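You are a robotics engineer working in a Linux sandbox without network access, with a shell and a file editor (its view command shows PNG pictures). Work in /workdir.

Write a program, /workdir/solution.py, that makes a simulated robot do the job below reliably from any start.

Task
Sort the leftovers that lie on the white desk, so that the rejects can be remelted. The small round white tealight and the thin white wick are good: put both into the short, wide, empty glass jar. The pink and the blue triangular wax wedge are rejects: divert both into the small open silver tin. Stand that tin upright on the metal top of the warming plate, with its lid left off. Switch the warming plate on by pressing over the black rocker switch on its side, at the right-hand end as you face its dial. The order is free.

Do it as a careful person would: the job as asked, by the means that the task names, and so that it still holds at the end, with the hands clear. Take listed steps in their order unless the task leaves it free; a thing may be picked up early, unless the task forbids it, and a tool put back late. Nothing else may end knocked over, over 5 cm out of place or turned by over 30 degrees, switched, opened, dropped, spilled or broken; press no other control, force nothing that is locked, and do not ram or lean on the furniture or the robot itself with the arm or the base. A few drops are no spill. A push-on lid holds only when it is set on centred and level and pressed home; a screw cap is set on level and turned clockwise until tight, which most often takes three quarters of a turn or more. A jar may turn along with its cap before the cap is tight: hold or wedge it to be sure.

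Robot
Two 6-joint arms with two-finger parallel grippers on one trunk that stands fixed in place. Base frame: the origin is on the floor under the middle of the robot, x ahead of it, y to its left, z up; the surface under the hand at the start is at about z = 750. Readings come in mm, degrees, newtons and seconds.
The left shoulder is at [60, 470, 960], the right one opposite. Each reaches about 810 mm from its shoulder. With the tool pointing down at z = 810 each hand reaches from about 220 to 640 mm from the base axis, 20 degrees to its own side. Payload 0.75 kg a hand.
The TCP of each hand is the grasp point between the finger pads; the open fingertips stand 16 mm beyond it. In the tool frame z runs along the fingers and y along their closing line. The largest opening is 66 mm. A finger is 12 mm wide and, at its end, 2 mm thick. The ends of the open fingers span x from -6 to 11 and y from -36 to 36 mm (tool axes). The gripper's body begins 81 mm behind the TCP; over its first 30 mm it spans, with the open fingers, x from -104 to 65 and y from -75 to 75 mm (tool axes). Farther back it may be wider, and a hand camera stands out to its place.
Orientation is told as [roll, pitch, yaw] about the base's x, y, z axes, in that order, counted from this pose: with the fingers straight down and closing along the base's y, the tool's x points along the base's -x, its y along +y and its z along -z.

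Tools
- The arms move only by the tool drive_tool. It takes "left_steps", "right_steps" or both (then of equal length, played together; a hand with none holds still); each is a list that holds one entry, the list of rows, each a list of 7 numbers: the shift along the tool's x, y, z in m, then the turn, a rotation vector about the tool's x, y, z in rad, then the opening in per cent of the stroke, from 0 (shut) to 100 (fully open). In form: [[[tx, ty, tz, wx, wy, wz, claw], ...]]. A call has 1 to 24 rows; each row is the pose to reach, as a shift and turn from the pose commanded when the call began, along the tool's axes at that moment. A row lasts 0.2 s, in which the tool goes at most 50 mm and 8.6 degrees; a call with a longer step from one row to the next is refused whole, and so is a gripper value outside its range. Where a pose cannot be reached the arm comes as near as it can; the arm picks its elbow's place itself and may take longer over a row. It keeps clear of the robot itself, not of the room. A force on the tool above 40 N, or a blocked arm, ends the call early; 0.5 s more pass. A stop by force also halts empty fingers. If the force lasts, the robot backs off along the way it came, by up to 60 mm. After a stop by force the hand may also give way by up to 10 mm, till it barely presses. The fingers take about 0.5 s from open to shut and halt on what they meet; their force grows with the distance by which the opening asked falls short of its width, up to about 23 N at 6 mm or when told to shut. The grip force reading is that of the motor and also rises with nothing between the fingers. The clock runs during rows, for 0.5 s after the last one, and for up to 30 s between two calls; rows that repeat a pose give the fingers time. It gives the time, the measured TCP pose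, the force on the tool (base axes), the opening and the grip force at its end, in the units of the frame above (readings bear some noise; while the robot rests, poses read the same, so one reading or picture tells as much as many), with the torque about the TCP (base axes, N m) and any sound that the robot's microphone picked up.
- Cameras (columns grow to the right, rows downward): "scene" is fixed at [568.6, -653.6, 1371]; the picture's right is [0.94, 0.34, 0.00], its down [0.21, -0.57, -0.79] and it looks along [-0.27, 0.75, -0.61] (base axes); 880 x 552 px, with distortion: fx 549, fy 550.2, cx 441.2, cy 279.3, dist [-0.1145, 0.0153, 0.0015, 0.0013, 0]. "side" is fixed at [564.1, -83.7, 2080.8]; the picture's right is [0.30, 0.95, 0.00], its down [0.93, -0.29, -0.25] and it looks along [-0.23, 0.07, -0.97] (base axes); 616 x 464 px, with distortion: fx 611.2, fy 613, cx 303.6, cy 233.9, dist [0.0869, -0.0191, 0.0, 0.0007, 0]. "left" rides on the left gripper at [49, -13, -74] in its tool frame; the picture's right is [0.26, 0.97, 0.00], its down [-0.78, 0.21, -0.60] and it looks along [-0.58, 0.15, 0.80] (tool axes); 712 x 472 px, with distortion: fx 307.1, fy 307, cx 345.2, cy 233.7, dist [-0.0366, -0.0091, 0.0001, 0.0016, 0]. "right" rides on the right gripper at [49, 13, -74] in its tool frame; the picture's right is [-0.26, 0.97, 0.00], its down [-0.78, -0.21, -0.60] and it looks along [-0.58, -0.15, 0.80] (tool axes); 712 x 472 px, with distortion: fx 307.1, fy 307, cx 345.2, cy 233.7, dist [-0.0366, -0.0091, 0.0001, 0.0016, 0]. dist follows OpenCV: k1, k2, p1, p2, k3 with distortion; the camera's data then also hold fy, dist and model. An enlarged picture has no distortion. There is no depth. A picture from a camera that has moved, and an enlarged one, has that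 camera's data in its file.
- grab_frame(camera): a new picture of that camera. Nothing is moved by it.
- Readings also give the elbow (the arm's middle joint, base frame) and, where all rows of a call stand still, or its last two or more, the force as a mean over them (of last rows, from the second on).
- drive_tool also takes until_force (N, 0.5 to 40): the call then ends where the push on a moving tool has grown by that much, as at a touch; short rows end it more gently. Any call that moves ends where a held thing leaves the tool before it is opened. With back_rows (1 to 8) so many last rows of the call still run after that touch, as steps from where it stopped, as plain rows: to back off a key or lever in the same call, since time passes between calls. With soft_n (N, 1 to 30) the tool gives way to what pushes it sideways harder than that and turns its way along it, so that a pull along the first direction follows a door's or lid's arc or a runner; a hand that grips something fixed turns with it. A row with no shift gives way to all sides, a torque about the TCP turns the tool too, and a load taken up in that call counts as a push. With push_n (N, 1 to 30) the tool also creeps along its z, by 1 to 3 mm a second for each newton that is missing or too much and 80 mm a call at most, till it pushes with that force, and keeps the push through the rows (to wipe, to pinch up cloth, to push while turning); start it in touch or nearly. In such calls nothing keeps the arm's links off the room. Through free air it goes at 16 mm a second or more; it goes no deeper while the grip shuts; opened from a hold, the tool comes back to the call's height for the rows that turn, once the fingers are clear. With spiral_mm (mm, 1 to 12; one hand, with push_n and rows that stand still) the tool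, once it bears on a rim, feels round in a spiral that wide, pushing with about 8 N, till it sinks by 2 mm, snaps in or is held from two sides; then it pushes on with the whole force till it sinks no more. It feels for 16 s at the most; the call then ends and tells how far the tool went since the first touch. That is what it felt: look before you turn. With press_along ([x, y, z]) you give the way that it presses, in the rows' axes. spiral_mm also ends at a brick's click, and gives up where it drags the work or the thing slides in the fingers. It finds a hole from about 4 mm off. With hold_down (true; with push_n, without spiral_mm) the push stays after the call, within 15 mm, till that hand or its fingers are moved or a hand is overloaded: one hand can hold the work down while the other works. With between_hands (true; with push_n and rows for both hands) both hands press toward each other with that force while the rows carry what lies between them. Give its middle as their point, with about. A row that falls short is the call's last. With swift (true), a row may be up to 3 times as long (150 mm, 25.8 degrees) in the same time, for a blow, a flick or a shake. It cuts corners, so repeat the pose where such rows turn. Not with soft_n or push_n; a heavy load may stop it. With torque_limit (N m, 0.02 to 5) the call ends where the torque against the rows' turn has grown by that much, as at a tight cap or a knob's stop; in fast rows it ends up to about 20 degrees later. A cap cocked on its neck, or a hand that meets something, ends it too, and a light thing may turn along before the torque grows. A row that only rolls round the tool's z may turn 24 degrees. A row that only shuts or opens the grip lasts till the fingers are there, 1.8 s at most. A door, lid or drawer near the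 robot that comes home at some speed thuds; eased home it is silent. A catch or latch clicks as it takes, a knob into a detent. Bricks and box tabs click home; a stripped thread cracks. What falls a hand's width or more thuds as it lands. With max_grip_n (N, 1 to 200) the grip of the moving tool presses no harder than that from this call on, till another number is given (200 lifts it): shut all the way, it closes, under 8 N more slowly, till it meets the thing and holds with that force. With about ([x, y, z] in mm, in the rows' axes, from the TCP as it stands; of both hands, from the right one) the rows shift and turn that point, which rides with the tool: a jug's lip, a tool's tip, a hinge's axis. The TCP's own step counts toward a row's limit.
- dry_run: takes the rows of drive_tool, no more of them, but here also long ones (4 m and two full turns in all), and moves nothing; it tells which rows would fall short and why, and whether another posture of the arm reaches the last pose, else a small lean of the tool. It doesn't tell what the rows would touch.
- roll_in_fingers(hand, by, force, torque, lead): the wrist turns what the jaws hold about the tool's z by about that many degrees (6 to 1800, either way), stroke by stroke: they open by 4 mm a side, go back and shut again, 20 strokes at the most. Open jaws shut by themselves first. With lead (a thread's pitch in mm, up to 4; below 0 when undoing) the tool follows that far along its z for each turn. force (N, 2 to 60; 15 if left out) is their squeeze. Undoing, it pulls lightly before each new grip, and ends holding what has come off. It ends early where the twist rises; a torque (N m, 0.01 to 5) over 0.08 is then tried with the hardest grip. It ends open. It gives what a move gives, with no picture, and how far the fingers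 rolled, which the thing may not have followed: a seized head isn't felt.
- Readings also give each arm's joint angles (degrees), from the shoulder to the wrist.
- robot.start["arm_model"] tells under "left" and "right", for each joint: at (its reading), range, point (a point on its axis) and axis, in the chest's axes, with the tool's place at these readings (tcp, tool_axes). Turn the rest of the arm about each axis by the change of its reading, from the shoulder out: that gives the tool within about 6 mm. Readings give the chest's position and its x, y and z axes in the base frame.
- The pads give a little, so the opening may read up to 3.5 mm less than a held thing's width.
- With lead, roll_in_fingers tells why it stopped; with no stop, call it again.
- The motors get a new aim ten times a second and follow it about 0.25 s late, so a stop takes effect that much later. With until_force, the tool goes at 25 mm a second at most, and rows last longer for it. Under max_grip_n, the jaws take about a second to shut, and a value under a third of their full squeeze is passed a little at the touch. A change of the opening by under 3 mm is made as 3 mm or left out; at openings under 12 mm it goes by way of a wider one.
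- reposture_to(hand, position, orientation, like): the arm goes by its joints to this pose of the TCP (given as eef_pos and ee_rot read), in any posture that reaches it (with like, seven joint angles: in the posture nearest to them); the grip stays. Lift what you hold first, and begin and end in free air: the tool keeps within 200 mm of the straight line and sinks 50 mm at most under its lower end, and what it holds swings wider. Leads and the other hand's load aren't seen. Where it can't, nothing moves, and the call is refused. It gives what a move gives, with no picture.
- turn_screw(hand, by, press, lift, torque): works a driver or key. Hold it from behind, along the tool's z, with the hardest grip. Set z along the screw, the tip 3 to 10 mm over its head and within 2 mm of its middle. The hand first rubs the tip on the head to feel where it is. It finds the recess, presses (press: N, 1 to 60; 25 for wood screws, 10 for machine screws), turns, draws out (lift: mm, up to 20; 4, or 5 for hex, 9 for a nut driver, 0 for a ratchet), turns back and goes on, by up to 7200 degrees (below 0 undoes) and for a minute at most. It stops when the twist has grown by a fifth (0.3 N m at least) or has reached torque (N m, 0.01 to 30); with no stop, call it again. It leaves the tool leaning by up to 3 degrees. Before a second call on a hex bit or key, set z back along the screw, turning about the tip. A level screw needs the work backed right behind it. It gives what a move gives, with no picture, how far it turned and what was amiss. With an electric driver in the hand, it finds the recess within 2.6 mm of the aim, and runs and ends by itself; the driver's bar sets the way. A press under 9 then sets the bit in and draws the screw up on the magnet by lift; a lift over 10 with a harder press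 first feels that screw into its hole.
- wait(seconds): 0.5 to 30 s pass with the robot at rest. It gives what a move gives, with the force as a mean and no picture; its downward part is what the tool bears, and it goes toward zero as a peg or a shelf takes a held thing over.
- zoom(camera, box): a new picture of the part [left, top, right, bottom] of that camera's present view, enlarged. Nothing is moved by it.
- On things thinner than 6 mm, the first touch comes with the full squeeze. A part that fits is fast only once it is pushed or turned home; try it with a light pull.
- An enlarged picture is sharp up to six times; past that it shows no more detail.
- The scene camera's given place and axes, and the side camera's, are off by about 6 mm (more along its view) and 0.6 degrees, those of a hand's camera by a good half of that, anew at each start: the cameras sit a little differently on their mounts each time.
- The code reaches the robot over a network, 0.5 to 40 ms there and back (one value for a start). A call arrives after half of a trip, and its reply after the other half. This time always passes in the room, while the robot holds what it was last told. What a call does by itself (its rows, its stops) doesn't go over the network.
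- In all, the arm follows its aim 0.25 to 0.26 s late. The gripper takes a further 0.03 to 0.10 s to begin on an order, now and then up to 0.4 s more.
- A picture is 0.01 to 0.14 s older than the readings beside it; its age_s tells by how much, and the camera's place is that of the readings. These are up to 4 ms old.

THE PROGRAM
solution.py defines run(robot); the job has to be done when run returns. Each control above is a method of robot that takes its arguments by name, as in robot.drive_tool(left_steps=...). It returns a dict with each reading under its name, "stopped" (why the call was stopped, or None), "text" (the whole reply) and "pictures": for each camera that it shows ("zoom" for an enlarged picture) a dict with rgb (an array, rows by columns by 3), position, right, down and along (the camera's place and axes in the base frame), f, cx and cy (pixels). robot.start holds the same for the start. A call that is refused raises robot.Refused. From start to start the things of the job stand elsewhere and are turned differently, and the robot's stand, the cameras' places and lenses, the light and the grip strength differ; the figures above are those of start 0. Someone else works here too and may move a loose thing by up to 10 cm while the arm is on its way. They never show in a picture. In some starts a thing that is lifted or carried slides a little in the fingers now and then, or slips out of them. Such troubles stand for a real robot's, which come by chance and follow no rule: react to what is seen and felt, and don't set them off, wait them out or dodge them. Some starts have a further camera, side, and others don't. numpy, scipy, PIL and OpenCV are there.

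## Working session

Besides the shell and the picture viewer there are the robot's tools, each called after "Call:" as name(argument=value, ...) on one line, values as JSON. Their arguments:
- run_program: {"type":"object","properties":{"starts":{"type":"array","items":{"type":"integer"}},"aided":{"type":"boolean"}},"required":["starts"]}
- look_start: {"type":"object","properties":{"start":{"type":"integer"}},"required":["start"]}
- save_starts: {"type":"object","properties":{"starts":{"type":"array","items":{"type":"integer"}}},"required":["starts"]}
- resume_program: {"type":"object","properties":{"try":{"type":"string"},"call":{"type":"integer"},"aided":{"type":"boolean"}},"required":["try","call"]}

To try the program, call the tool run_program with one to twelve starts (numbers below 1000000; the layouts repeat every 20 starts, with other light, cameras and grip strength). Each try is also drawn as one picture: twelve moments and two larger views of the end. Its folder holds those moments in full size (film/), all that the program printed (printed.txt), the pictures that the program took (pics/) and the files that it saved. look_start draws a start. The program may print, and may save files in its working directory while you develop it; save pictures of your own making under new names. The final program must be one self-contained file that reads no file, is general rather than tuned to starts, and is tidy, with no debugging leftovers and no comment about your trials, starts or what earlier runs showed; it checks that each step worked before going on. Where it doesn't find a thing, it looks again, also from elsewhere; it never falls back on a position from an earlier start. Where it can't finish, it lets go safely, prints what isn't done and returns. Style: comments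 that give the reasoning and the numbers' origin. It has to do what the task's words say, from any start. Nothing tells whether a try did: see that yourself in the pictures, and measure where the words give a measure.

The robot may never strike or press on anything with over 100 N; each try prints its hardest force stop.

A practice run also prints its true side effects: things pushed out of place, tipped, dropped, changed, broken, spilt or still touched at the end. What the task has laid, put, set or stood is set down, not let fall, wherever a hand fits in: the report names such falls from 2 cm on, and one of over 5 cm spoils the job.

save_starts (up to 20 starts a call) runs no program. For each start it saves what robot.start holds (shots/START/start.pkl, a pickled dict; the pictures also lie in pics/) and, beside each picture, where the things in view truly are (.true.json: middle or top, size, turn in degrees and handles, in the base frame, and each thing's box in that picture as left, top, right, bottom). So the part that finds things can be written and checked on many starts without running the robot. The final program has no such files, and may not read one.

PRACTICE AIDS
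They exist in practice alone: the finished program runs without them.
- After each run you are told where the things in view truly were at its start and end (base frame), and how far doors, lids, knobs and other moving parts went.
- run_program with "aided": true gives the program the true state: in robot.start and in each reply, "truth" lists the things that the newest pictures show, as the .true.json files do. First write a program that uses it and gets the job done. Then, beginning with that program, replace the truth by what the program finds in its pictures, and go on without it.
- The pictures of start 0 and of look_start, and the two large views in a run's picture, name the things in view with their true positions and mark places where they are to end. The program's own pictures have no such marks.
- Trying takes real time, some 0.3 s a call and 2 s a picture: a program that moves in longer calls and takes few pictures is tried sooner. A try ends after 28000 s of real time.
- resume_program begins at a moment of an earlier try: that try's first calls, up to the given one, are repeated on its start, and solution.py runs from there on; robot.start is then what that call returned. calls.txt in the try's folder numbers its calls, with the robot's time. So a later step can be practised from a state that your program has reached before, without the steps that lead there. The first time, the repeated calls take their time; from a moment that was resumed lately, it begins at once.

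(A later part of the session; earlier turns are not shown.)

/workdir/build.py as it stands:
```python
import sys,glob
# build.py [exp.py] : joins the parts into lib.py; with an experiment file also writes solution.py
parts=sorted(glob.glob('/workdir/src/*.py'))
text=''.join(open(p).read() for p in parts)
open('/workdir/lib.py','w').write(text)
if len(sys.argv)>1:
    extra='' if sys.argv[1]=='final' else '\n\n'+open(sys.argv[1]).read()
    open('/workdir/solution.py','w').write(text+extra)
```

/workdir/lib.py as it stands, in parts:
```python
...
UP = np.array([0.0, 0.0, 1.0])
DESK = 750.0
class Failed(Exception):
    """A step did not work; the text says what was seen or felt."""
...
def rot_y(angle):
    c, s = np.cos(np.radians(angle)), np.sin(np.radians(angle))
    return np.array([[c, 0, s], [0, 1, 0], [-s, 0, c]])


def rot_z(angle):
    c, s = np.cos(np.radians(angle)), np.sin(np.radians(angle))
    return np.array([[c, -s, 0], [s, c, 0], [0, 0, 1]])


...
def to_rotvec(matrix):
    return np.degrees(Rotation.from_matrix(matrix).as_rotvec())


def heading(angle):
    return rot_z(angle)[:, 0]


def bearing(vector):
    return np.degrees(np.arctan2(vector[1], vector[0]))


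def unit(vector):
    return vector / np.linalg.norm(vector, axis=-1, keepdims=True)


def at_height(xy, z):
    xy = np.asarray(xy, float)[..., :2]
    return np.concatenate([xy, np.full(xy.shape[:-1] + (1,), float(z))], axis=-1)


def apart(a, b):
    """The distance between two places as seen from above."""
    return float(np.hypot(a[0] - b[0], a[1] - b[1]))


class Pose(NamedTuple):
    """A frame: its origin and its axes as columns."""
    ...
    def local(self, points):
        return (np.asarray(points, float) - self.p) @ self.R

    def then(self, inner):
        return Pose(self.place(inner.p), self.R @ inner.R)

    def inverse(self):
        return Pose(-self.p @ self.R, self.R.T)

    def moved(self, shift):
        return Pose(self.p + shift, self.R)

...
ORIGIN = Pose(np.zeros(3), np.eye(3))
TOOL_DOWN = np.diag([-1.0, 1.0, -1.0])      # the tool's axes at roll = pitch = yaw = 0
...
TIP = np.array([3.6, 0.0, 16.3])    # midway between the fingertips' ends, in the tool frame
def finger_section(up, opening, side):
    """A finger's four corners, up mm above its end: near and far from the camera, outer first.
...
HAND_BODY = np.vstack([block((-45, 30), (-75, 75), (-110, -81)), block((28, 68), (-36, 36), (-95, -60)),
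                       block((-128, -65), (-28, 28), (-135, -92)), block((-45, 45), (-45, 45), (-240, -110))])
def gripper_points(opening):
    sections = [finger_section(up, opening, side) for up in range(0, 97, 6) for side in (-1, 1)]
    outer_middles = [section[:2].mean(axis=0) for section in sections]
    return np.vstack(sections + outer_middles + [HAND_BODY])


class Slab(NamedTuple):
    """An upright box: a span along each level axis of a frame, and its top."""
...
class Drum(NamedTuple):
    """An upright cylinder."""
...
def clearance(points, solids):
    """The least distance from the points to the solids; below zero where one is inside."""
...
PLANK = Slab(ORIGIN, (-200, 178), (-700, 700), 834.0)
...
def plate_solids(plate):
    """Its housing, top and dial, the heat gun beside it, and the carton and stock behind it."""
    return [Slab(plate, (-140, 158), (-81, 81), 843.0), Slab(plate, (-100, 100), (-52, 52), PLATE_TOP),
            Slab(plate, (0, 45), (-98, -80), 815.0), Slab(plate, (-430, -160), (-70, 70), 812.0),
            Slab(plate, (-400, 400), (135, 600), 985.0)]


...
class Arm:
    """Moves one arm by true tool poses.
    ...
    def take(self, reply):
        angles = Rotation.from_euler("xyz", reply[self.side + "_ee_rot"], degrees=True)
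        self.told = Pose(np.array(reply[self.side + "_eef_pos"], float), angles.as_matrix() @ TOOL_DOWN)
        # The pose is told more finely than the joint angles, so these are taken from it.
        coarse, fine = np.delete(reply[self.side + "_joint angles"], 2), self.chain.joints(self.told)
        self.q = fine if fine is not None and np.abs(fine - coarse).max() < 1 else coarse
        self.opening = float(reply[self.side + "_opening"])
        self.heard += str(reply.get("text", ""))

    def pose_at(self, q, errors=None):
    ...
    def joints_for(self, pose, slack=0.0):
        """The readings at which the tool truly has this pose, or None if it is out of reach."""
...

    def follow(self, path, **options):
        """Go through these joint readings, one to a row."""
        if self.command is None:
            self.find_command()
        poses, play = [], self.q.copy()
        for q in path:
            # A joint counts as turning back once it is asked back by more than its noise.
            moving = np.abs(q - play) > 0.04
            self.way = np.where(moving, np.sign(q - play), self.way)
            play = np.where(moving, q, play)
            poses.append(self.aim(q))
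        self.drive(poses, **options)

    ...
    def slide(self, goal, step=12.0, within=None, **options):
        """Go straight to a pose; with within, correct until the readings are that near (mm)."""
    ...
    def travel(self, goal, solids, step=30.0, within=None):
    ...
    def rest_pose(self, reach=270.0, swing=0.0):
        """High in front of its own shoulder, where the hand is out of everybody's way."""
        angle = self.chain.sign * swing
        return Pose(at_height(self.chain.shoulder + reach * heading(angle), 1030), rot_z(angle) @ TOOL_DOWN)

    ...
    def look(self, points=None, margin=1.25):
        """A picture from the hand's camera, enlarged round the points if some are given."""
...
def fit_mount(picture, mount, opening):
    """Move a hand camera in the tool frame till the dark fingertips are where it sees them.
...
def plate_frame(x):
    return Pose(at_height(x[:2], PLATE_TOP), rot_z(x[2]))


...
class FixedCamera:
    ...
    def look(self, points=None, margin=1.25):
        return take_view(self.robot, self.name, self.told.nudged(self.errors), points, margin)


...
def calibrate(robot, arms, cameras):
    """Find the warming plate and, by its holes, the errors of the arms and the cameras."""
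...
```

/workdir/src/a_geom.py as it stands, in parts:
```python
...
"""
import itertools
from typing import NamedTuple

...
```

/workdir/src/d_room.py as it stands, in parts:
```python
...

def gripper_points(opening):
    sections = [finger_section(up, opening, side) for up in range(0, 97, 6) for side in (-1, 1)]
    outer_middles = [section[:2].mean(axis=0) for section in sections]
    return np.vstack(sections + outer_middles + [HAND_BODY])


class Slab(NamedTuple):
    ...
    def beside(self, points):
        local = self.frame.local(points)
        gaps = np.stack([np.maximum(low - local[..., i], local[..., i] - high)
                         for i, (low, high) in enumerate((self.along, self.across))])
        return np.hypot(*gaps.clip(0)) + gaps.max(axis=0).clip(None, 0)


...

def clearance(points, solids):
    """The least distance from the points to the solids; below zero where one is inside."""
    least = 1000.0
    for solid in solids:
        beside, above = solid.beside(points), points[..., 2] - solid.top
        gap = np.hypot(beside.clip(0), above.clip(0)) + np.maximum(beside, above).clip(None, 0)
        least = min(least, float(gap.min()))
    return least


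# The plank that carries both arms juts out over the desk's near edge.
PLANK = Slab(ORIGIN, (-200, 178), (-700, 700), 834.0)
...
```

View /tmp/a.png

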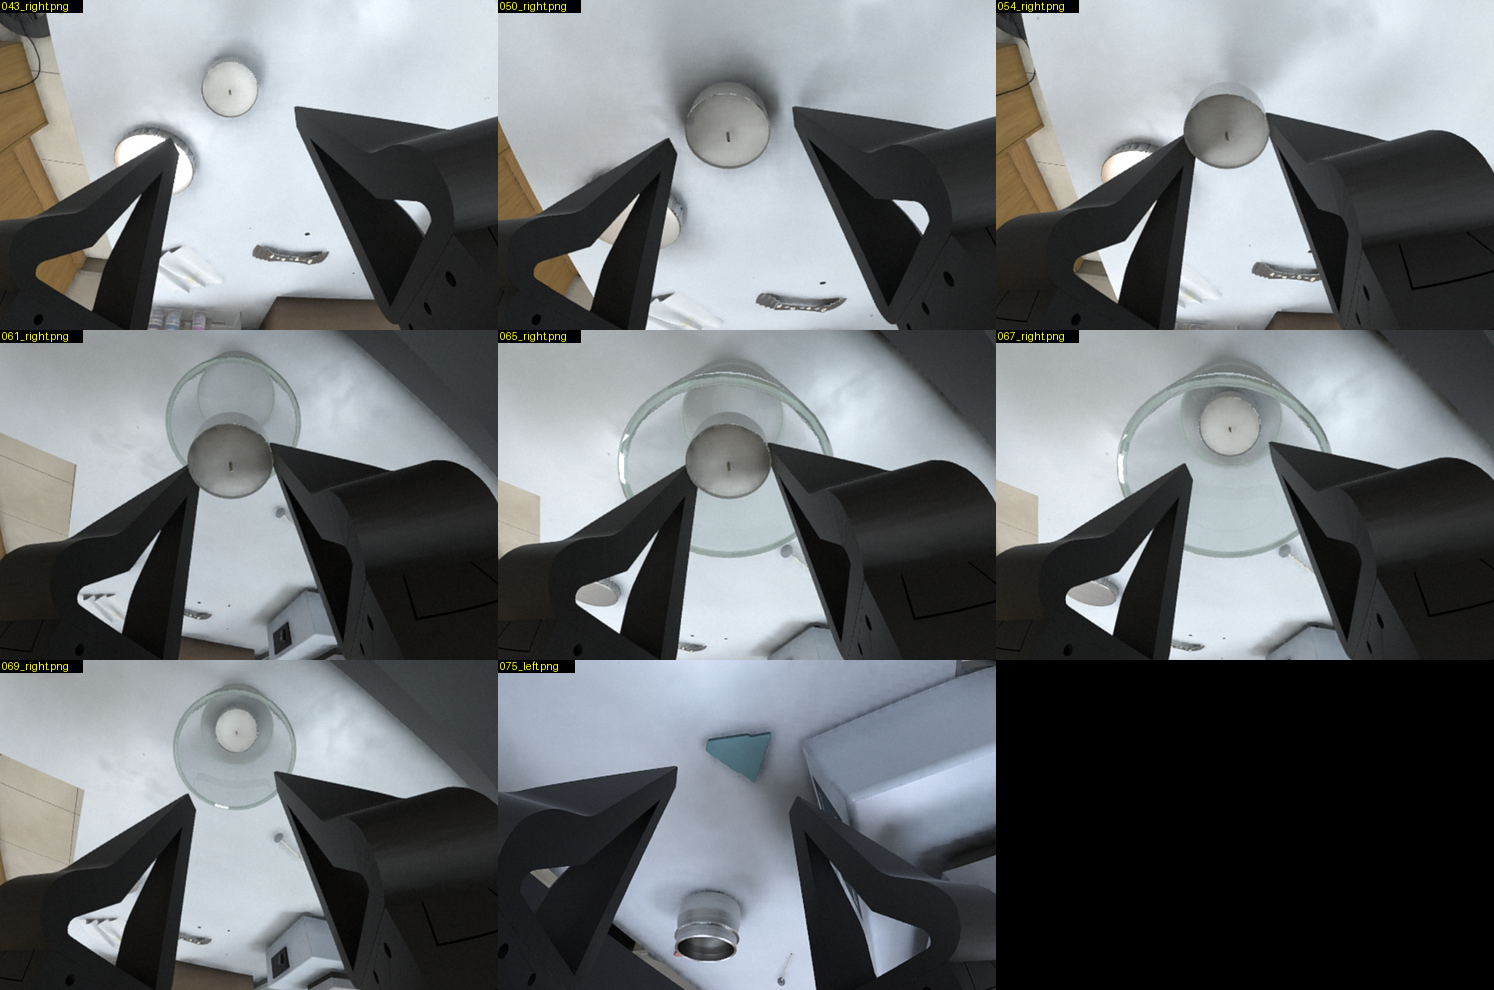

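```bash
cd /workdir
cat > src/h_plan.py <<'E'

# ------------------------------------------------------------------------------------------
# Choosing how to take a thing and how to let it go
# ------------------------------------------------------------------------------------------

def circle(radius, z, count=24):
    angles = np.linspace(0, 2 * np.pi, count, endpoint=False)
    return np.column_stack([radius * np.cos(angles), radius * np.sin(angles), np.full(count, float(z))])


# Each thing's outline in its own frame, whose origin lies on the desk under its middle.
# A wedge's tip points along y; the wick's tab is at its -x end.
WEDGE = np.array([[3, 19.5], [-3, 19.5], [-13.3, -5.5], [-12.3, -7], [-17.5, -19.3],
                  [17.5, -19.3], [12.3, -7], [13.3, -5.5]])
WICK_TAB, WICK_END = np.array([-55.0, 0, 7.3]), np.array([55.0, 0, 1.3])
BODIES = {
    "tealight": np.vstack([circle(19, 0), circle(19, 16)]),
    "wick": np.vstack([np.linspace(WICK_TAB, WICK_END, 23), WICK_TAB + circle(7, 0, 8)[:, ::-1]]),
    "pink wedge": np.vstack([at_height(WEDGE, 0), at_height(WEDGE, 6)]),
    "blue wedge": np.vstack([at_height(WEDGE, 0), at_height(WEDGE, 6)]),
    "tin": np.vstack([circle(36, 0), circle(36, 38), circle(32, 50)]),
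    "jar": np.vstack([circle(40, 0), circle(40, 88)]),
    "lid": np.vstack([circle(36, 0), circle(36, 11)]),
}


class Vessel(NamedTuple):
    inner: float        # the mouth's radius
    rim: float
    floor: float        # how low a thing may be held in it: over the floor and what lies there


VESSELS = {"jar": Vessel(36.0, 838.0, 776.0), "tin": Vessel(29.5, 800.0, 765.0)}


def solid_of(name, place):
    body = BODIES[name]
    top = place.p[2] + body[:, 2].max()
    if name == "wick":
        return Slab(place, (-56, 56), (-5, 5), top)
    return Drum(place.p, np.hypot(*body.T[:2]).max(), top)


def tool_axes(yaw, lean=0.0):
    """The fingers close square to the heading yaw and point lean degrees from down toward it."""
    return rot_z(yaw) @ TOOL_DOWN @ rot_y(-lean)


def tips_at(point, axes):
    return Pose(np.asarray(point, float) - axes @ TIP, axes)


def backed(pose, distance):
    return pose.moved(-distance * pose.R[:, 2])


class Grip(NamedTuple):
    tool: Pose          # in the thing's frame
    lean: float
    width: float        # of the thing between the fingers
    opening: float      # of the fingers on the way there
    cost: float


LEANS = (0, 10, -10, 20, -20, 28, 36, 44)


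def grips(name):
    """All the ways to take a thing. A lean costs something but lets an arm reach farther."""
    def grip(x, y, z, yaw, lean, width, spare, cost=0.0):
        # The tips are 10 mm wide, so leaning lowers one corner.
        tool = tips_at([x, y, z + 4.8 * abs(np.sin(np.radians(lean)))], tool_axes(yaw, lean))
        return Grip(tool, lean, width, width + spare, cost + 0.3 * abs(lean) + 0.8 * (18 - spare))

    if name == "tealight":
        # By its top 5 mm, so that it hangs as far as can be into the jar.
        return [grip(0, 0, 11 - abs(lean) / 10, yaw, lean, 38, spare)
                for yaw, lean, spare in itertools.product(range(0, 360, 15), LEANS, (18, 10))]
    if name == "tin":
        # Too wide for the fingers, so by the wall of its neck, one finger inside.
        return [grip(*(side * 31 * heading(yaw + 90))[:2], 39, yaw, lean, 2, 18)
                for yaw, lean, side in itertools.product(range(0, 360, 15), LEANS, (-1, 1))]
    if name == "wick":
        # Near the free end, the fingers pointing toward the tab: that is part of the turn
        # which brings the wick upright over the jar.
        return [grip(x, 0, 0.3, yaw, lean * sign, 2.5, 18, 0.6 * abs(lean - 25) - 0.3 * lean + 0.3 * abs(x - 28))
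                for x, lean, (yaw, sign) in itertools.product((28, 40, 14, 0, -14), (35, 25, 15, 5, -5, -15, -25),
                                                              ((180, 1), (0, -1)))]
    # A wedge: one finger flat on a side, the other on the corner opposite.
    lines = [(0, 0, 0, 39, 0), (-2.1, -13.5, -69.5, 33, 3), (2.1, -13.5, 69.5, 33, 3)]
    return [grip(x, y, 0.3, yaw + flip + twist, lean, width, spare, cost + abs(twist) / 2)
            for (x, y, yaw, width, cost), flip, twist, lean, spare
            in itertools.product(lines, (0, 180), (0, -10, 10), LEANS, (18, 10))]


def strain(arm, poses, points, solids):
    """How awkward these tool poses are; infinite if one is out of reach or touches a solid."""
    joints = [arm.joints_for(pose) for pose in poses]
    if any(q is None for q in joints):
        return np.inf
    gap = clearance(np.array([pose.place(points) for pose in poses]), solids)
    if gap < 3 or poses[0].place(HAND_BODY)[:, 2].min() < DESK + 10:
        return np.inf
    q = joints[0]
    return (0.5 * max(0, 58 - q[2]) + 0.3 * max(0, 30 - q[4]) + 0.05 * abs(q[3]) + 0.02 * abs(q[5])
            + 1.5 * max(0, 14 - gap))


def deepest(points, axes, vessel, margin):
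    """Where the TCP is, from the middle of the rim, when these tool points are deepest in a vessel.

    The fingers are wedges and stop at the rim long before their tips are down.
    """
    shifts = np.arange(-100, 100.1, 2)[:, None] * unit(np.cross(axes[:, 1], UP))
    turned = points @ axes.T
    outside = np.linalg.norm(turned[None, :, :2] + shifts[:, None, :2], axis=2) > vessel.inner - margin
    height = np.maximum(np.where(outside, 1 - turned[:, 2], -np.inf).max(axis=1),
                        vessel.floor - vessel.rim - turned[:, 2].min())
    best = np.nonzero(height < height.min() + 0.4)[0]
    best = best[len(best) // 2]
    return shifts[best] + UP * height[best]


class Release(NamedTuple):
    """A tool pose, counted from the middle of a vessel's rim or from where a thing is to stand."""
    tool: Pose
    cost: float


def fine_fingers(opening):
    return np.vstack([finger_section(up, opening, side) for up in range(0, 60) for side in (-1, 1)])


def releases_into(name, grip, vessel):
    """The ways to hold a thing so gripped low in a vessel. The lower it is, the less it falls."""
    load = grip.tool.local(BODIES[name])
    points = np.vstack([fine_fingers(grip.width + (8 if name == "wick" else 2)), HAND_BODY, load])
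    if name == "wick":
        # Tab first and steep enough to go in: it is longer than the jar is wide.
        sign = np.sign(load[0, 0])
        leans = [(grip.lean + sign * steep, 0.2 * (75 - steep)) for steep in (75, 65, 57, 50)]
    else:
        leans = [(lean, 0.3 * abs(lean - grip.lean)) for lean in LEANS if abs(lean - grip.lean) <= 20]
    out = []
    for lean, cost in leans:
        axes = tool_axes(0, lean)
        tool = Pose(deepest(points, axes, vessel, 4 if name == "wick" else 0.5), axes)
        hang = tool.place(load)[:, 2]
        if abs(lean) <= 60 and hang.mean() < (-5 if name == "wick" else 0):
            low = hang.min() if name == "wick" else hang.mean()
            out += [Release(Pose(np.zeros(3), rot_z(yaw)).then(tool), cost + 0.2 * abs(lean) + (low + vessel.rim - vessel.floor))
                    for yaw in range(0, 360, 15)]
    return out


def releases_level(grip):
    """The ways to set a thing so gripped down as it stood: any turn about the upright."""
    return [Release(Pose(np.zeros(3), rot_z(yaw)).then(grip.tool), 0.0) for yaw in range(0, 360, 15)]


def cheapest(options, extra_cost):
    """The option with the least sum of its own cost and the extra one, and that sum."""
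    best, least = None, np.inf
    for option in sorted(options, key=lambda option: option.cost):
        if option.cost >= least:
            break
        total = option.cost + extra_cost(option)
        if total < least:
            best, least = option, total
    return best, least

E
cat > src/i_job.py <<'E'

# ------------------------------------------------------------------------------------------
# The job
# ------------------------------------------------------------------------------------------

HOVER = 65.0        # from this far back along the tool the camera sees a thing whole, above the fingers
GOES_INTO = {"tealight": "jar", "wick": "jar", "pink wedge": "tin", "blue wedge": "tin"}


class Job:
    def __init__(self, robot):
        self.robot = robot
        self.arms = [Arm(robot, side) for side in ("left", "right")]
        self.cameras = [FixedCamera(robot, name) for name in ("scene", "side") if name in robot.start["pictures"]]
        self.plate = None
        self.places = {}        # where things were last seen standing
        self.done = set()
        self.held = None        # (arm, name, grip)

    def solids(self, without=None):
        solids = [PLANK] + (plate_solids(self.plate) if self.plate else [])
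        solids += [solid_of(name, place) for name, place in self.places.items() if name != without]
        if "wick" in self.done and "jar" in self.places:
            solids.append(Drum(self.places["jar"].p, 55, 868.0))
        return solids

    def move(self, arm, pose, within=None, without=None):
        """Bring one arm somewhere while the other rests."""
        for other in self.arms:
            if other is not arm:
                self.rest(other)
        arm.travel(pose, self.solids(without), 20 if len(arm.load) else 35, within)

    def rest(self, arm):
        if np.linalg.norm(arm.pose.p - arm.rest_pose().p) > 30:
            arm.travel(arm.rest_pose(), self.solids(), 40)

    # Planning -----------------------------------------------------------------------------

    def target(self, name):
        """The point that a thing's releases are counted from."""
        if name == "tin":
            return self.plate.p
        return at_height(self.places[GOES_INTO[name]].p, VESSELS[GOES_INTO[name]].rim)

    def plan_release(self, arm, name, grip, spot=None):
        """The best release at the thing's goal or, given a spot, on the desk there."""
        target, vessel = self.target(name) if spot is None else spot, GOES_INTO.get(name) if spot is None else None
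        options = releases_into(name, grip, VESSELS[vessel]) if vessel else releases_level(grip)
        points = gripper_points(grip.opening)
        solids = [solid for solid in self.solids(vessel) if apart(getattr(solid, "centre", ORIGIN.p), target) > 1]

        def extra(release):
            pose = release.tool.moved(target)
            poses = [pose, pose.moved(45 * UP)] + ([self.lookout(pose, target, name)] if vessel else [])
            return strain(arm, poses, points, solids)

        return cheapest(options, extra)

    @staticmethod
    def lookout(release, rim, name):
        """The pose from which the loaded hand checks the vessel."""
        if name == "wick":
            return backed(release.moved(70 * UP), 30)
        return backed(tips_at(rim, release.R), HOVER)

    def plan(self, name, arms=None):
        """The arm and the grip for a thing, and a spot on the desk if it must change hands there."""
        place, solids = self.places[name], self.solids(name)
        spots = [None] + self.free_spots(name)[:3]
        for spot in spots:
            best = []
            for arm in arms or self.arms:
                onward = {}

                def extra(grip):
                    pose = place.then(grip.tool)
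                    cost = strain(arm, [pose, backed(pose, 30), backed(pose, HOVER), pose.moved(40 * UP)],
                                  gripper_points(grip.opening), solids)
                    # Grips that hold the thing alike are released alike.
                    alike = tuple(np.round(grip.tool.local(np.zeros(3)) / 4)) + (grip.lean,)
                    if cost < np.inf and alike not in onward:
                        onward[alike] = self.plan_release(arm, name, grip, spot)[1]
                    return cost + onward.get(alike, np.inf)

                grip, cost = cheapest(grips(name), extra)
                best.append((cost, arm.side, arm, grip))
            cost, _, arm, grip = min(best)
            if grip:
                return arm, grip, spot
        raise Failed(f"no hand fits round the {name} where it lies")

    def free_spots(self, name):
        """Bare places on the desk that both arms reach, the most open and most central first."""
        solids = self.solids(name)
        spots = [np.array([x, y, DESK]) for x in range(250, 371, 20) for y in range(-100, 101, 20)]
        room = [clearance(spot[None], solids) for spot in spots]
        need = np.hypot(*BODIES[name].T[:2]).max() + 25
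        ranked = sorted(zip(spots, room), key=lambda pair: 0.3 * apart(pair[0], [290, 0]) - min(pair[1], need + 40))
        return [spot for spot, gap in ranked if gap > need]

    # Handling -----------------------------------------------------------------------------

    def approach(self, name):
        """Bring a hand over a thing and make sure that it is still there."""
        for _ in range(4):
            if name not in self.places:
                self.seek(name)
            arm, grip, spot = self.plan(name)
            arm.claw = grip.opening
            planned = self.places[name]
            self.move(arm, backed(planned.then(grip.tool), HOVER))
            if self.spot(arm, name) and not has_moved(planned, self.places[name], 6):
                planned = self.places[name]
                arm.slide(backed(planned.then(grip.tool), 22), within=1.5)
                if self.spot(arm, name) and not has_moved(planned, self.places[name], 4):
                    return arm, grip, spot
                arm.slide(backed(arm.pose, HOVER - 22))
        raise Failed(f"the {name} was not where the hand looked for it")

    def touch_down(self, arm, pose, deeper=6.0):
        """Lower the tool to about this pose, till something under it carries it; then ease off.

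        The arm gives about 2 N for each mm, so going on in steps of 2 mm is gentle.
        """
        arm.slide(pose.moved(5 * UP), 8, within=1.5)
        arm.slide(pose.moved(2.5 * UP))
        free = arm.push
        for depth in np.arange(0, deeper + 0.1, 2):
            arm.slide(pose.moved(-depth * UP), onward=True)
            print("touch", depth, (arm.pose.p - pose.p).round(1), round(arm.push - free, 1))
            if arm.push - free > 3.5 and arm.pose.p[2] > pose.p[2] - depth + 0.3:
                break
        arm.slide(arm.pose.moved(0.3 * UP))

    def pick(self, name):
        arm, grip, spot = self.approach(name)
        pose = self.places[name].then(grip.tool)
        if name in ("tealight", "tin"):
            arm.slide(pose, 8, within=1.5)
        else:
            self.touch_down(arm, pose)
        arm.grip(0)
        arm.load = grip.tool.local(BODIES[name])
        self.held = arm, name, grip
        del self.places[name]
        print(name, arm.side, "lean", grip.lean, "width", grip.width, "op", arm.opening, "err", (arm.pose.p - pose.p).round(1))
        self.check_width()
        arm.slide(pose.moved(35 * UP), 8)
        self.check_hold()
        return spot

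    def check_width(self):
        arm, name, grip = self.held
        # The pads give, so the opening reads up to 3.5 mm less than the thing.
        if not grip.width - 7 < arm.opening < grip.width + 3.5:
            raise Failed(f"the fingers are {arm.opening:.0f} mm apart on the {name}, not {grip.width:.0f}")

    def let_go(self, opening):
        arm = self.held[0]
        arm.grip(opening)
        arm.load, self.held = np.zeros((0, 3)), None

    def put_in(self):
        arm, name, grip = self.held
        vessel = GOES_INTO[name]
        for _ in range(5):
            if vessel not in self.places:
                self.seek(vessel)
            release, _ = self.plan_release(arm, name, grip)
            if release is None:
                raise Failed(f"the {arm.side} hand cannot bring the {name} to the {vessel}")
            planned = self.places[vessel]
            self.move(arm, self.lookout(release.tool.moved(self.target(name)), self.target(name), name))
            self.check_hold()
            if not self.spot(arm, vessel) or has_moved(planned, self.places[vessel], 6):
                continue
            planned, pose = self.places[vessel], release.tool.moved(self.target(name))
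            above = pose.moved(UP * (VESSELS[vessel].rim + 10 - pose.place(arm.points())[:, 2].min()))
            arm.slide(above, within=1.2)
            if not self.spot(arm, vessel) or has_moved(planned, self.places[vessel], 4):
                continue
            pose = release.tool.moved(self.target(name))
            self.check_width()
            arm.slide(pose.moved(2 * UP), 7, within=1.5)
            print("release lean %.0f" % np.degrees(np.arccos(-pose.R[2, 2])), "low", arm.pose.place(arm.load)[:, 2].min().round(1), "F", arm.push)
            self.let_go(grip.width + (8 if name == "wick" else 2.5))
            if name == "wick":
                arm.slide(backed(arm.pose, 30))
            arm.slide(arm.pose.moved(UP * 45))
            return arm
        raise Failed(f"the {vessel} was not where the hand looked for it")

    def set_down(self, spot=None):
        """Stand the held thing on the plate, or on the desk at the spot."""
        arm, name, grip = self.held
        release, _ = self.plan_release(arm, name, grip, spot)
        if release is None:
            raise Failed(f"the {arm.side} hand cannot set the {name} down")
        pose = release.tool.moved(self.target(name) if spot is None else spot)
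        self.move(arm, pose.moved(22 * UP))
        self.check_hold()
        self.touch_down(arm, pose)
        place = pose.then(grip.tool.inverse())
        self.let_go(grip.opening)
        arm.slide(arm.pose.moved(30 * UP), 8)
        self.places[name] = place
        return arm

    def deliver(self, name):
        for _ in range(3):
            spot = self.pick(name)
            if spot is not None:
                self.set_down(spot)
            elif name == "tin":
                return self.set_down()
            else:
                return self.put_in()


def has_moved(before, after, distance):
    return apart(before.p, after.p) > distance or np.linalg.norm(to_rotvec(before.R.T @ after.R)) > 1.5 * distance

E
python3 - <<'E'
p='src/e_arm.py';s=open(p).read()
s=s.replace('''        self.heard += str(reply.get("text", ""))
''','''        self.force = np.array(reply[self.side + "_contact_force"], float)
        self.push = self.force[2]
        self.heard += str(reply.get("text", ""))
''')
s=s.replace('''    def follow(self, path, **options):
        """Go through these joint readings, one to a row."""''','''    def follow(self, path, onward=False, **options):
        """Go through these joint readings, one to a row; onward, the way the joints last went."""''')
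s=s.replace("moving = np.abs(q - play) > 0.04","moving = (np.abs(q - play) > 0.04) & (not onward)")
open(p,'w').write(s)
E
cat > e_truth.py <<'E'
import pickle,time
np.set_printoptions(precision=1,suppress=True,linewidth=200)
NAMES={'tealight':'tealight','empty candle jar':'jar','waxed wick':'wick','candle tin':'tin','candle tin lid':'lid'}
class Spy:
    def __init__(s,robot): s.r=robot;s.start=robot.start;s.T={};s.raw={};s.W={};s.note(robot.start);s.last=None
    def note(s,r):
        W=[t for t in r.get('truth',[]) if t['name']=='wax wedge' and t['centre'][1]<550]
        if not s.W and len(W)==2: W.sort(key=lambda t:t['centre'][1]);s.W={'pink wedge':W[0],'blue wedge':W[1]}
        elif s.W and W:
            for perm in [min(itertools.permutations(s.W,len(W)),key=lambda pm:sum(np.linalg.norm(np.subtract(s.W[n]['centre'],t['centre']))**.5 for n,t in zip(pm,W)))]:
                for n,t in zip(perm,W): s.W[n]=t
        s.T.update(s.W)
        for t in r.get('truth',[]):
            if t['name'] in NAMES: s.T[NAMES[t['name']]]=t
            s.raw[t['name']+(' top' if 'top' in t else '')]=t
    def __getattr__(s,n):
        f=getattr(s.r,n)
        def g(**k):
            r=f(**k);s.note(r);s.last=r;return r
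        return g
    def place(s,n):
        t=s.T[n];return Pose(at_height(t['centre'],DESK),rot_z(t['yaw'] if 'wedge' in n or n=='wick' else 0))
class TruthJob(Job):
    def prepare(s):
        for a in s.arms: a.mount,q=fit_mount(s.robot.start['pictures'][a.side],a.mount,a.opening)
        s.plate,S=calibrate(s.robot,s.arms,s.cameras)
        for c in s.cameras: c.look()
        print('plate',s.plate.p-s.robot.raw['warming plate top']['top'],'%.1f'%bearing(s.plate.R[:,0]))
        for n in s.robot.T: s.places[n]=s.robot.place(n)
    def seek(s,n):
        for c in s.cameras: c.look()
        s.places[n]=s.robot.place(n)
    def spot(s,arm,n):
        arm.look();s.places[n]=s.robot.place(n);return True
    def check_hold(s):
        arm,n,g=s.held;s.check_width();arm.look();t=s.robot.T[n];c=arm.pose.place(arm.load);c=(c.max(0)+c.min(0))/2
        print('  hold',n,np.array(t['centre'])-c,'tilt',t['tilt'],'op',arm.opening)
E
cat e_truth.py - > e_p2.py <<'E'
def run(robot):
    robot=Spy(robot);j=TruthJob(robot);j.prepare()
    for n in ('tealight','wick','pink wedge','blue wedge','tin'):
        t=time.process_time();a=j.deliver(n);a.look();j.done.add(n);print('==',n,robot.T[n]['centre'],robot.T[n]['tilt'],'cpu %.0f'%(time.process_time()-t))
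    for a in j.arms: j.rest(a)
E
python3 build.py e_p2.py; cat > t_plan.py <<'E'
from lib import *
import pickle,json,time
np.set_printoptions(precision=0,suppress=True,linewidth=200)
NAMES={'tealight':'tealight','empty candle jar':'jar','waxed wick':'wick','candle tin':'tin','candle tin lid':'lid'}
class Rb: pass
def job(i):
    r=Rb();r.start=pickle.load(open(f'shots/{i}/start.pkl','rb'));j=Job(r);W={}
    for c in('scene','side','left','right'):
        for t in json.load(open(f'shots/{i}/pics/000_{c}.true.json'))['things']:
            if 'top' in t and t['name']=='warming plate': j.plate=plate_frame([*t['top'][:2],t['yaw']])
            if t['name'] in NAMES: j.places[NAMES[t['name']]]=Pose(at_height(t['centre'],DESK),rot_z(t['yaw']*(t['name']=='waxed wick')))
            if t['name']=='wax wedge' and t['centre'][1]<550: W[t['centre'][1]]=Pose(at_height(t['centre'],DESK),rot_z(t['yaw']))
    for n,k in zip(('pink wedge','blue wedge'),sorted(W)): j.places[n]=W[k]
    return j
if __name__=='__main__':
  for i in range(20):
    j=job(i);o=f'{i:2d}';t=time.time()
    for n in ('tealight','wick','pink wedge','blue wedge','tin'):
        try:
            a,g,sp=j.plan(n);r,c=j.plan_release(a,n,g,sp);lean=np.degrees(np.arccos(-r.tool.R[2,2]))
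            low=r.tool.moved(j.target(n)).place(g.tool.local(BODIES[n]))[:,2].min()
            o+=f' | {n[:4]} {a.side[0]} {g.lean:3d}/{lean:2.0f} w{g.width:.0f}+{g.opening-g.width:.0f} z{low:.0f}'+(' RELAY' if sp is not None else '')
        except (Failed,KeyError) as e: o+=f' | {n} FAIL {e}'
        if n!='tin': j.places.pop(n,None);j.done.add(n)
    print(o,'%.0fs'%(time.time()-t))
E
python3 t_plan.py
```

```text
Still running in the background as job /tmp/bash_jobs.1000/f70c6725ee4a (pid 2134).
```

```bash
cd /workdir; cat /tmp/bash_jobs.1000/f70c6725ee4a/stdout; kill -- -$(cat /tmp/bash_jobs.1000/f70c6725ee4a/pid); cat > t_prof.py <<'E'
from t_plan import *
import cProfile,pstats
j=job(0)
cProfile.run("for n in ('tealight','wick','blue wedge','tin'): t=time.time();j.plan(n);print(n,time.time()-t,flush=True)",'/tmp/prof')
pstats.Stats('/tmp/prof').sort_stats('cumtime').print_stats(14)
E
timeout 200 python3 t_prof.py | cut -c1-150
```

```text
tealight 6.023355007171631
wick 7.03544545173645
blue wedge 6.956595182418823
tin 2.4753100872039795
Fri Dec 25 09:06:10 2026    /tmp/prof

         2380262 function calls (2380202 primitive calls) in 22.414 seconds

   Ordered by: cumulative time
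   List reduced from 121 to 14 due to restriction <14>

   ncalls  tottime  percall  cumtime  percall filename:lineno(function)
        1    0.000    0.000   22.494   22.494 {built-in method builtins.exec}
        1    0.000    0.000   22.494   22.494 <string>:1(<module>)
        4    0.003    0.001   22.491    5.623 /workdir/lib.py:1046(plan)
     68/8    0.037    0.001   21.788    2.724 /workdir/lib.py:969(cheapest)
     1886    0.154    0.000   21.770    0.012 /workdir/lib.py:1055(extra)
     4406    0.151    0.000   13.919    0.003 /workdir/lib.py:904(strain)
       60    0.005    0.000   12.057    0.201 /workdir/lib.py:1025(plan_release)
     2146    2.334    0.001    9.264    0.004 /workdir/lib.py:310(clearance)
     2520    0.048    0.000    7.934    0.003 /workdir/lib.py:1032(extra)
    14906    2.168    0.000    4.659    0.000 /workdir/lib.py:293(beside)
    14816    0.484    0.000    4.510    0.000 /workdir/lib.py:385(joints_for)
       48    0.050    0.001    3.943    0.082 /workdir/lib.py:942(releases_into)
      199    1.551    0.008    3.508    0.018 /workdir/lib.py:917(deepest)
     1946    0.228    0.000    3.297    0.002 /workdir/lib.py:280(gripper_points)
```

```bash
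cd /workdir && python3 - <<'E'
p='src/a_geom.py';s=open(p).read()
s=s.replace("import itertools\n","import functools\nimport itertools\n");open(p,'w').write(s)
p='src/d_room.py';s=open(p).read()
s=s.replace("def gripper_points(opening):","@functools.lru_cache(maxsize=64)\ndef gripper_points(opening):")
a=s.index('def clearance(');b=s.index('# The plank that')
s=s[:a]+'''def clearance(points, solids, enough=20.0):
    """The least distance from the points to the solids, up to enough; below zero inside one."""
    points, least = points.reshape(-1, 3), enough
    middle = points.mean(axis=0)
    extent = np.abs(points[:, :2] - middle[:2]).max() * 1.42
    for solid in solids:
        low = points[points[:, 2] < solid.top + least] if solid.beside(middle) < extent + least else []
        if len(low):
            beside, above = solid.beside(low), low[:, 2] - solid.top
            gap = np.hypot(np.maximum(beside, 0), np.maximum(above, 0)) + np.minimum(np.maximum(beside, above), 0)
            least = min(least, float(gap.min()))
    return least


'''+s[b:]
s=s.replace('''        local = self.frame.local(points)
        gaps = np.stack([np.maximum(low - local[..., i], local[..., i] - high)
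                         for i, (low, high) in enumerate((self.along, self.across))])
        return np.hypot(*gaps.clip(0)) + gaps.max(axis=0).clip(None, 0)
''','''        x, y, _ = self.frame.local(points).T
        x, y = np.maximum(self.along[0] - x, x - self.along[1]), np.maximum(self.across[0] - y, y - self.across[1])
        return np.hypot(np.maximum(x, 0), np.maximum(y, 0)) + np.minimum(np.maximum(x, y), 0)
''')
open(p,'w').write(s)
p='src/h_plan.py';s=open(p).read()
s=s.replace('''    joints = [arm.joints_for(pose) for pose in poses]
    if any(q is None for q in joints):
        return np.inf
''','''    q = arm.joints_for(poses[0])
    if q is None or any(arm.joints_for(pose) is None for pose in poses[1:]):
        return np.inf
''').replace("    q = joints[0]\n","")
s=s.replace('''            out += [Release(Pose(np.zeros(3), rot_z(yaw)).then(tool), cost + 0.2 * abs(lean) + (low + vessel.rim - vessel.floor))
                    for yaw in range(0, 360, 15)]
    return out
''','''            out.append(Release(tool, cost + 0.2 * abs(lean) + low))
    least = min((release.cost for release in out), default=0)
    return [Release(Pose(np.zeros(3), rot_z(yaw)).then(tool), cost - least)
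            for (tool, cost), yaw in itertools.product(out, range(0, 360, 15))]
''')
s=s.replace("def fine_fingers(","@functools.lru_cache(maxsize=16)\ndef fine_fingers(")
s=s.replace("shifts = np.arange(-100, 100.1, 2)[:, None]","shifts = np.arange(-70, 70.1, 2)[:, None]")
s=s.replace("0.6 * abs(lean - 25) - 0.3 * lean + 0.3 * abs(x - 28)","0.4 * abs(lean - 25) - 0.3 * abs(lean) + 0.3 * abs(x - 28)")
open(p,'w').write(s)
p='src/i_job.py';s=open(p).read()
s=s.replace("room = [clearance(spot[None], solids) for","room = [clearance(spot, solids, 120) for")
open(p,'w').write(s)
E
python3 build.py e_p2.py; timeout 100 python3 t_prof.py | cut -c1-150; timeout 400 python3 -u t_plan.py
```

```text
tealight 0.4014434814453125
wick 1.9239068031311035
blue wedge 1.4104259014129639
tin 0.8819842338562012
Fri Dec 25 09:06:44 2026    /tmp/prof

         339366 function calls (339333 primitive calls) in 4.592 seconds

   Ordered by: cumulative time
   List reduced from 120 to 14 due to restriction <14>

   ncalls  tottime  percall  cumtime  percall filename:lineno(function)
        1    0.000    0.000    4.625    4.625 {built-in method builtins.exec}
        1    0.000    0.000    4.625    4.625 <string>:1(<module>)
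        4    0.003    0.001    4.618    1.154 /workdir/lib.py:1052(plan)
     41/8    0.015    0.000    4.168    0.521 /workdir/lib.py:975(cheapest)
     1308    0.067    0.000    4.160    0.003 /workdir/lib.py:1061(extra)
       33    0.003    0.000    2.810    0.085 /workdir/lib.py:1031(plan_release)
     2964    0.034    0.000    2.537    0.001 /workdir/lib.py:909(strain)
     1656    0.021    0.000    1.473    0.001 /workdir/lib.py:1038(extra)
     4552    0.149    0.000    1.348    0.000 /workdir/lib.py:390(joints_for)
       21    0.020    0.001    1.291    0.061 /workdir/lib.py:947(releases_into)
      967    0.355    0.000    1.210    0.001 /workdir/lib.py:311(clearance)
       88    0.509    0.006    1.135    0.013 /workdir/lib.py:921(deepest)
      680    0.004    0.000    0.701    0.001 {built-in method builtins.any}
     2268    0.005    0.000    0.697    0.000 /workdir/lib.py:912(<genexpr>)


 0 | teal r   0/ 0 w38+18 z800 | wick r  15/35 w2+18 z776 | pink l   0/ 0 w33+18 z786 | blue l  10/10 w33+18 z782 | tin l   0/ 0 w2+18 z862 9s
 1 | teal r  28/10 w38+18 z797 | wick r  25/25 w2+18 z776 | pink l   0/ 0 w39+18 z789 | blue l   0/ 0 w39+18 z789 | tin l   0/ 0 w2+18 z862 7s
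 2 | teal r   0/ 0 w38+18 z800 | wick r   5/45 w2+18 z792 | pink l   0/ 0 w39+18 z789 | blue l -10/ 0 w39+18 z785 | tin l   0/ 0 w2+18 z862 7s
 3 | teal r   0/ 0 w38+18 z800 | wick r -15/35 w2+18 z776 | pink l  10/10 w39+18 z788 | blue l  10/10 w39+18 z788 | tin l   0/ 0 w2+18 z862 6s
 4 | teal r   0/ 0 w38+18 z800 | wick r   5/55 w2+18 z784 | pink l   0/ 0 w39+18 z789 | blue l   0/ 0 w33+18 z789 | tin l   0/ 0 w2+18 z862 6s
 5 | teal r   0/ 0 w38+18 z800 | wick r   5/45 w2+18 z792 | pink l   0/ 0 w39+18 z789 | blue l   0/ 0 w39+18 z789 | tin l   0/ 0 w2+18 z862 5s
 6 | teal r   0/ 0 w38+18 z800 | wick r  25/25 w2+18 z776 | pink r   0/ 0 w39+18 z789 | blue l  20/ 0 w33+18 z773 | tin l  20/20 w2+18 z862 8s
 7 | teal r   0/ 0 w38+18 z800 | wick r  25/25 w2+18 z776 | pink l   0/ 0 w39+18 z789 | blue l   0/ 0 w39+18 z789 | tin l   0/ 0 w2+18 z862 4s
 8 | teal r  10/ 0 w38+18 z797 | wick r   5/45 w2+18 z792 | pink l  10/10 w33+18 z782 | blue l -10/ 0 w39+18 z785 | tin l  20/20 w2+18 z862 5s
 9 | teal r   0/ 0 w38+18 z800 | wick r   5/45 w2+18 z792 | pink r   0/ 0 w39+18 z789 | blue l   0/ 0 w39+18 z789 | tin l   0/ 0 w2+18 z862 6s
10 | teal r   0/ 0 w38+18 z800 | wick r  25/25 w2+18 z776 | pink l   0/ 0 w39+18 z789 | blue l   0/ 0 w39+18 z789 | tin l   0/ 0 w2+18 z862 9s
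11 | teal r  28/10 w38+18 z797 | wick r   5/55 w2+18 z784 | pink l  10/10 w39+18 z788 | blue l   0/ 0 w39+18 z789 | tin l   0/ 0 w2+18 z862 5s
12 | teal r  10/ 0 w38+18 z797 | wick r  25/25 w2+18 z776 | pink l  10/10 w39+18 z788 | blue l   0/10 w33+18 z780 | tin l  28/28 w2+18 z862 6s
13 | teal r  10/ 0 w38+18 z797 | wick r  25/25 w2+18 z776 | pink l  10/ 0 w33+18 z779 | blue l   0/ 0 w39+18 z789 | tin l   0/ 0 w2+18 z862 9s
14 | teal r  10/ 0 w38+18 z797 | wick r -15/35 w2+18 z776 | pink l  10/10 w39+18 z788 | blue l  10/ 0 w33+18 z779 | tin l   0/ 0 w2+18 z862 8s
15 | teal r  10/ 0 w38+18 z797 | wick r  15/35 w2+18 z776 | pink l  10/ 0 w33+18 z779 | blue l   0/ 0 w39+18 z789 | tin l   0/ 0 w2+18 z862 7s
16 | teal r  20/ 0 w38+18 z795 | wick l  25/40 w2+18 z776 | pink l   0/10 w33+18 z780 | blue l   0/ 0 w39+18 z789 | tin l   0/ 0 w2+18 z862 4s
17 | teal r   0/ 0 w38+18 z800 | wick r  25/25 w2+18 z776 | pink r   0/10 w33+18 z780 | blue l  10/10 w39+18 z788 | tin l  28/28 w2+18 z862 7s
18 | teal r   0/ 0 w38+18 z800 | wick r   5/45 w2+18 z792 | pink l  20/20 w33+18 z783 | blue l  10/ 0 w33+18 z779 | tin l   0/ 0 w2+18 z862 6s
19 | teal r   0/ 0 w38+18 z800 | wick r  25/25 w2+18 z776 | pink r -20/ 0 w33+18 z777 | blue l   0/ 0 w39+18 z789 | tin l  20/20 w2+18 z862 6s
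```

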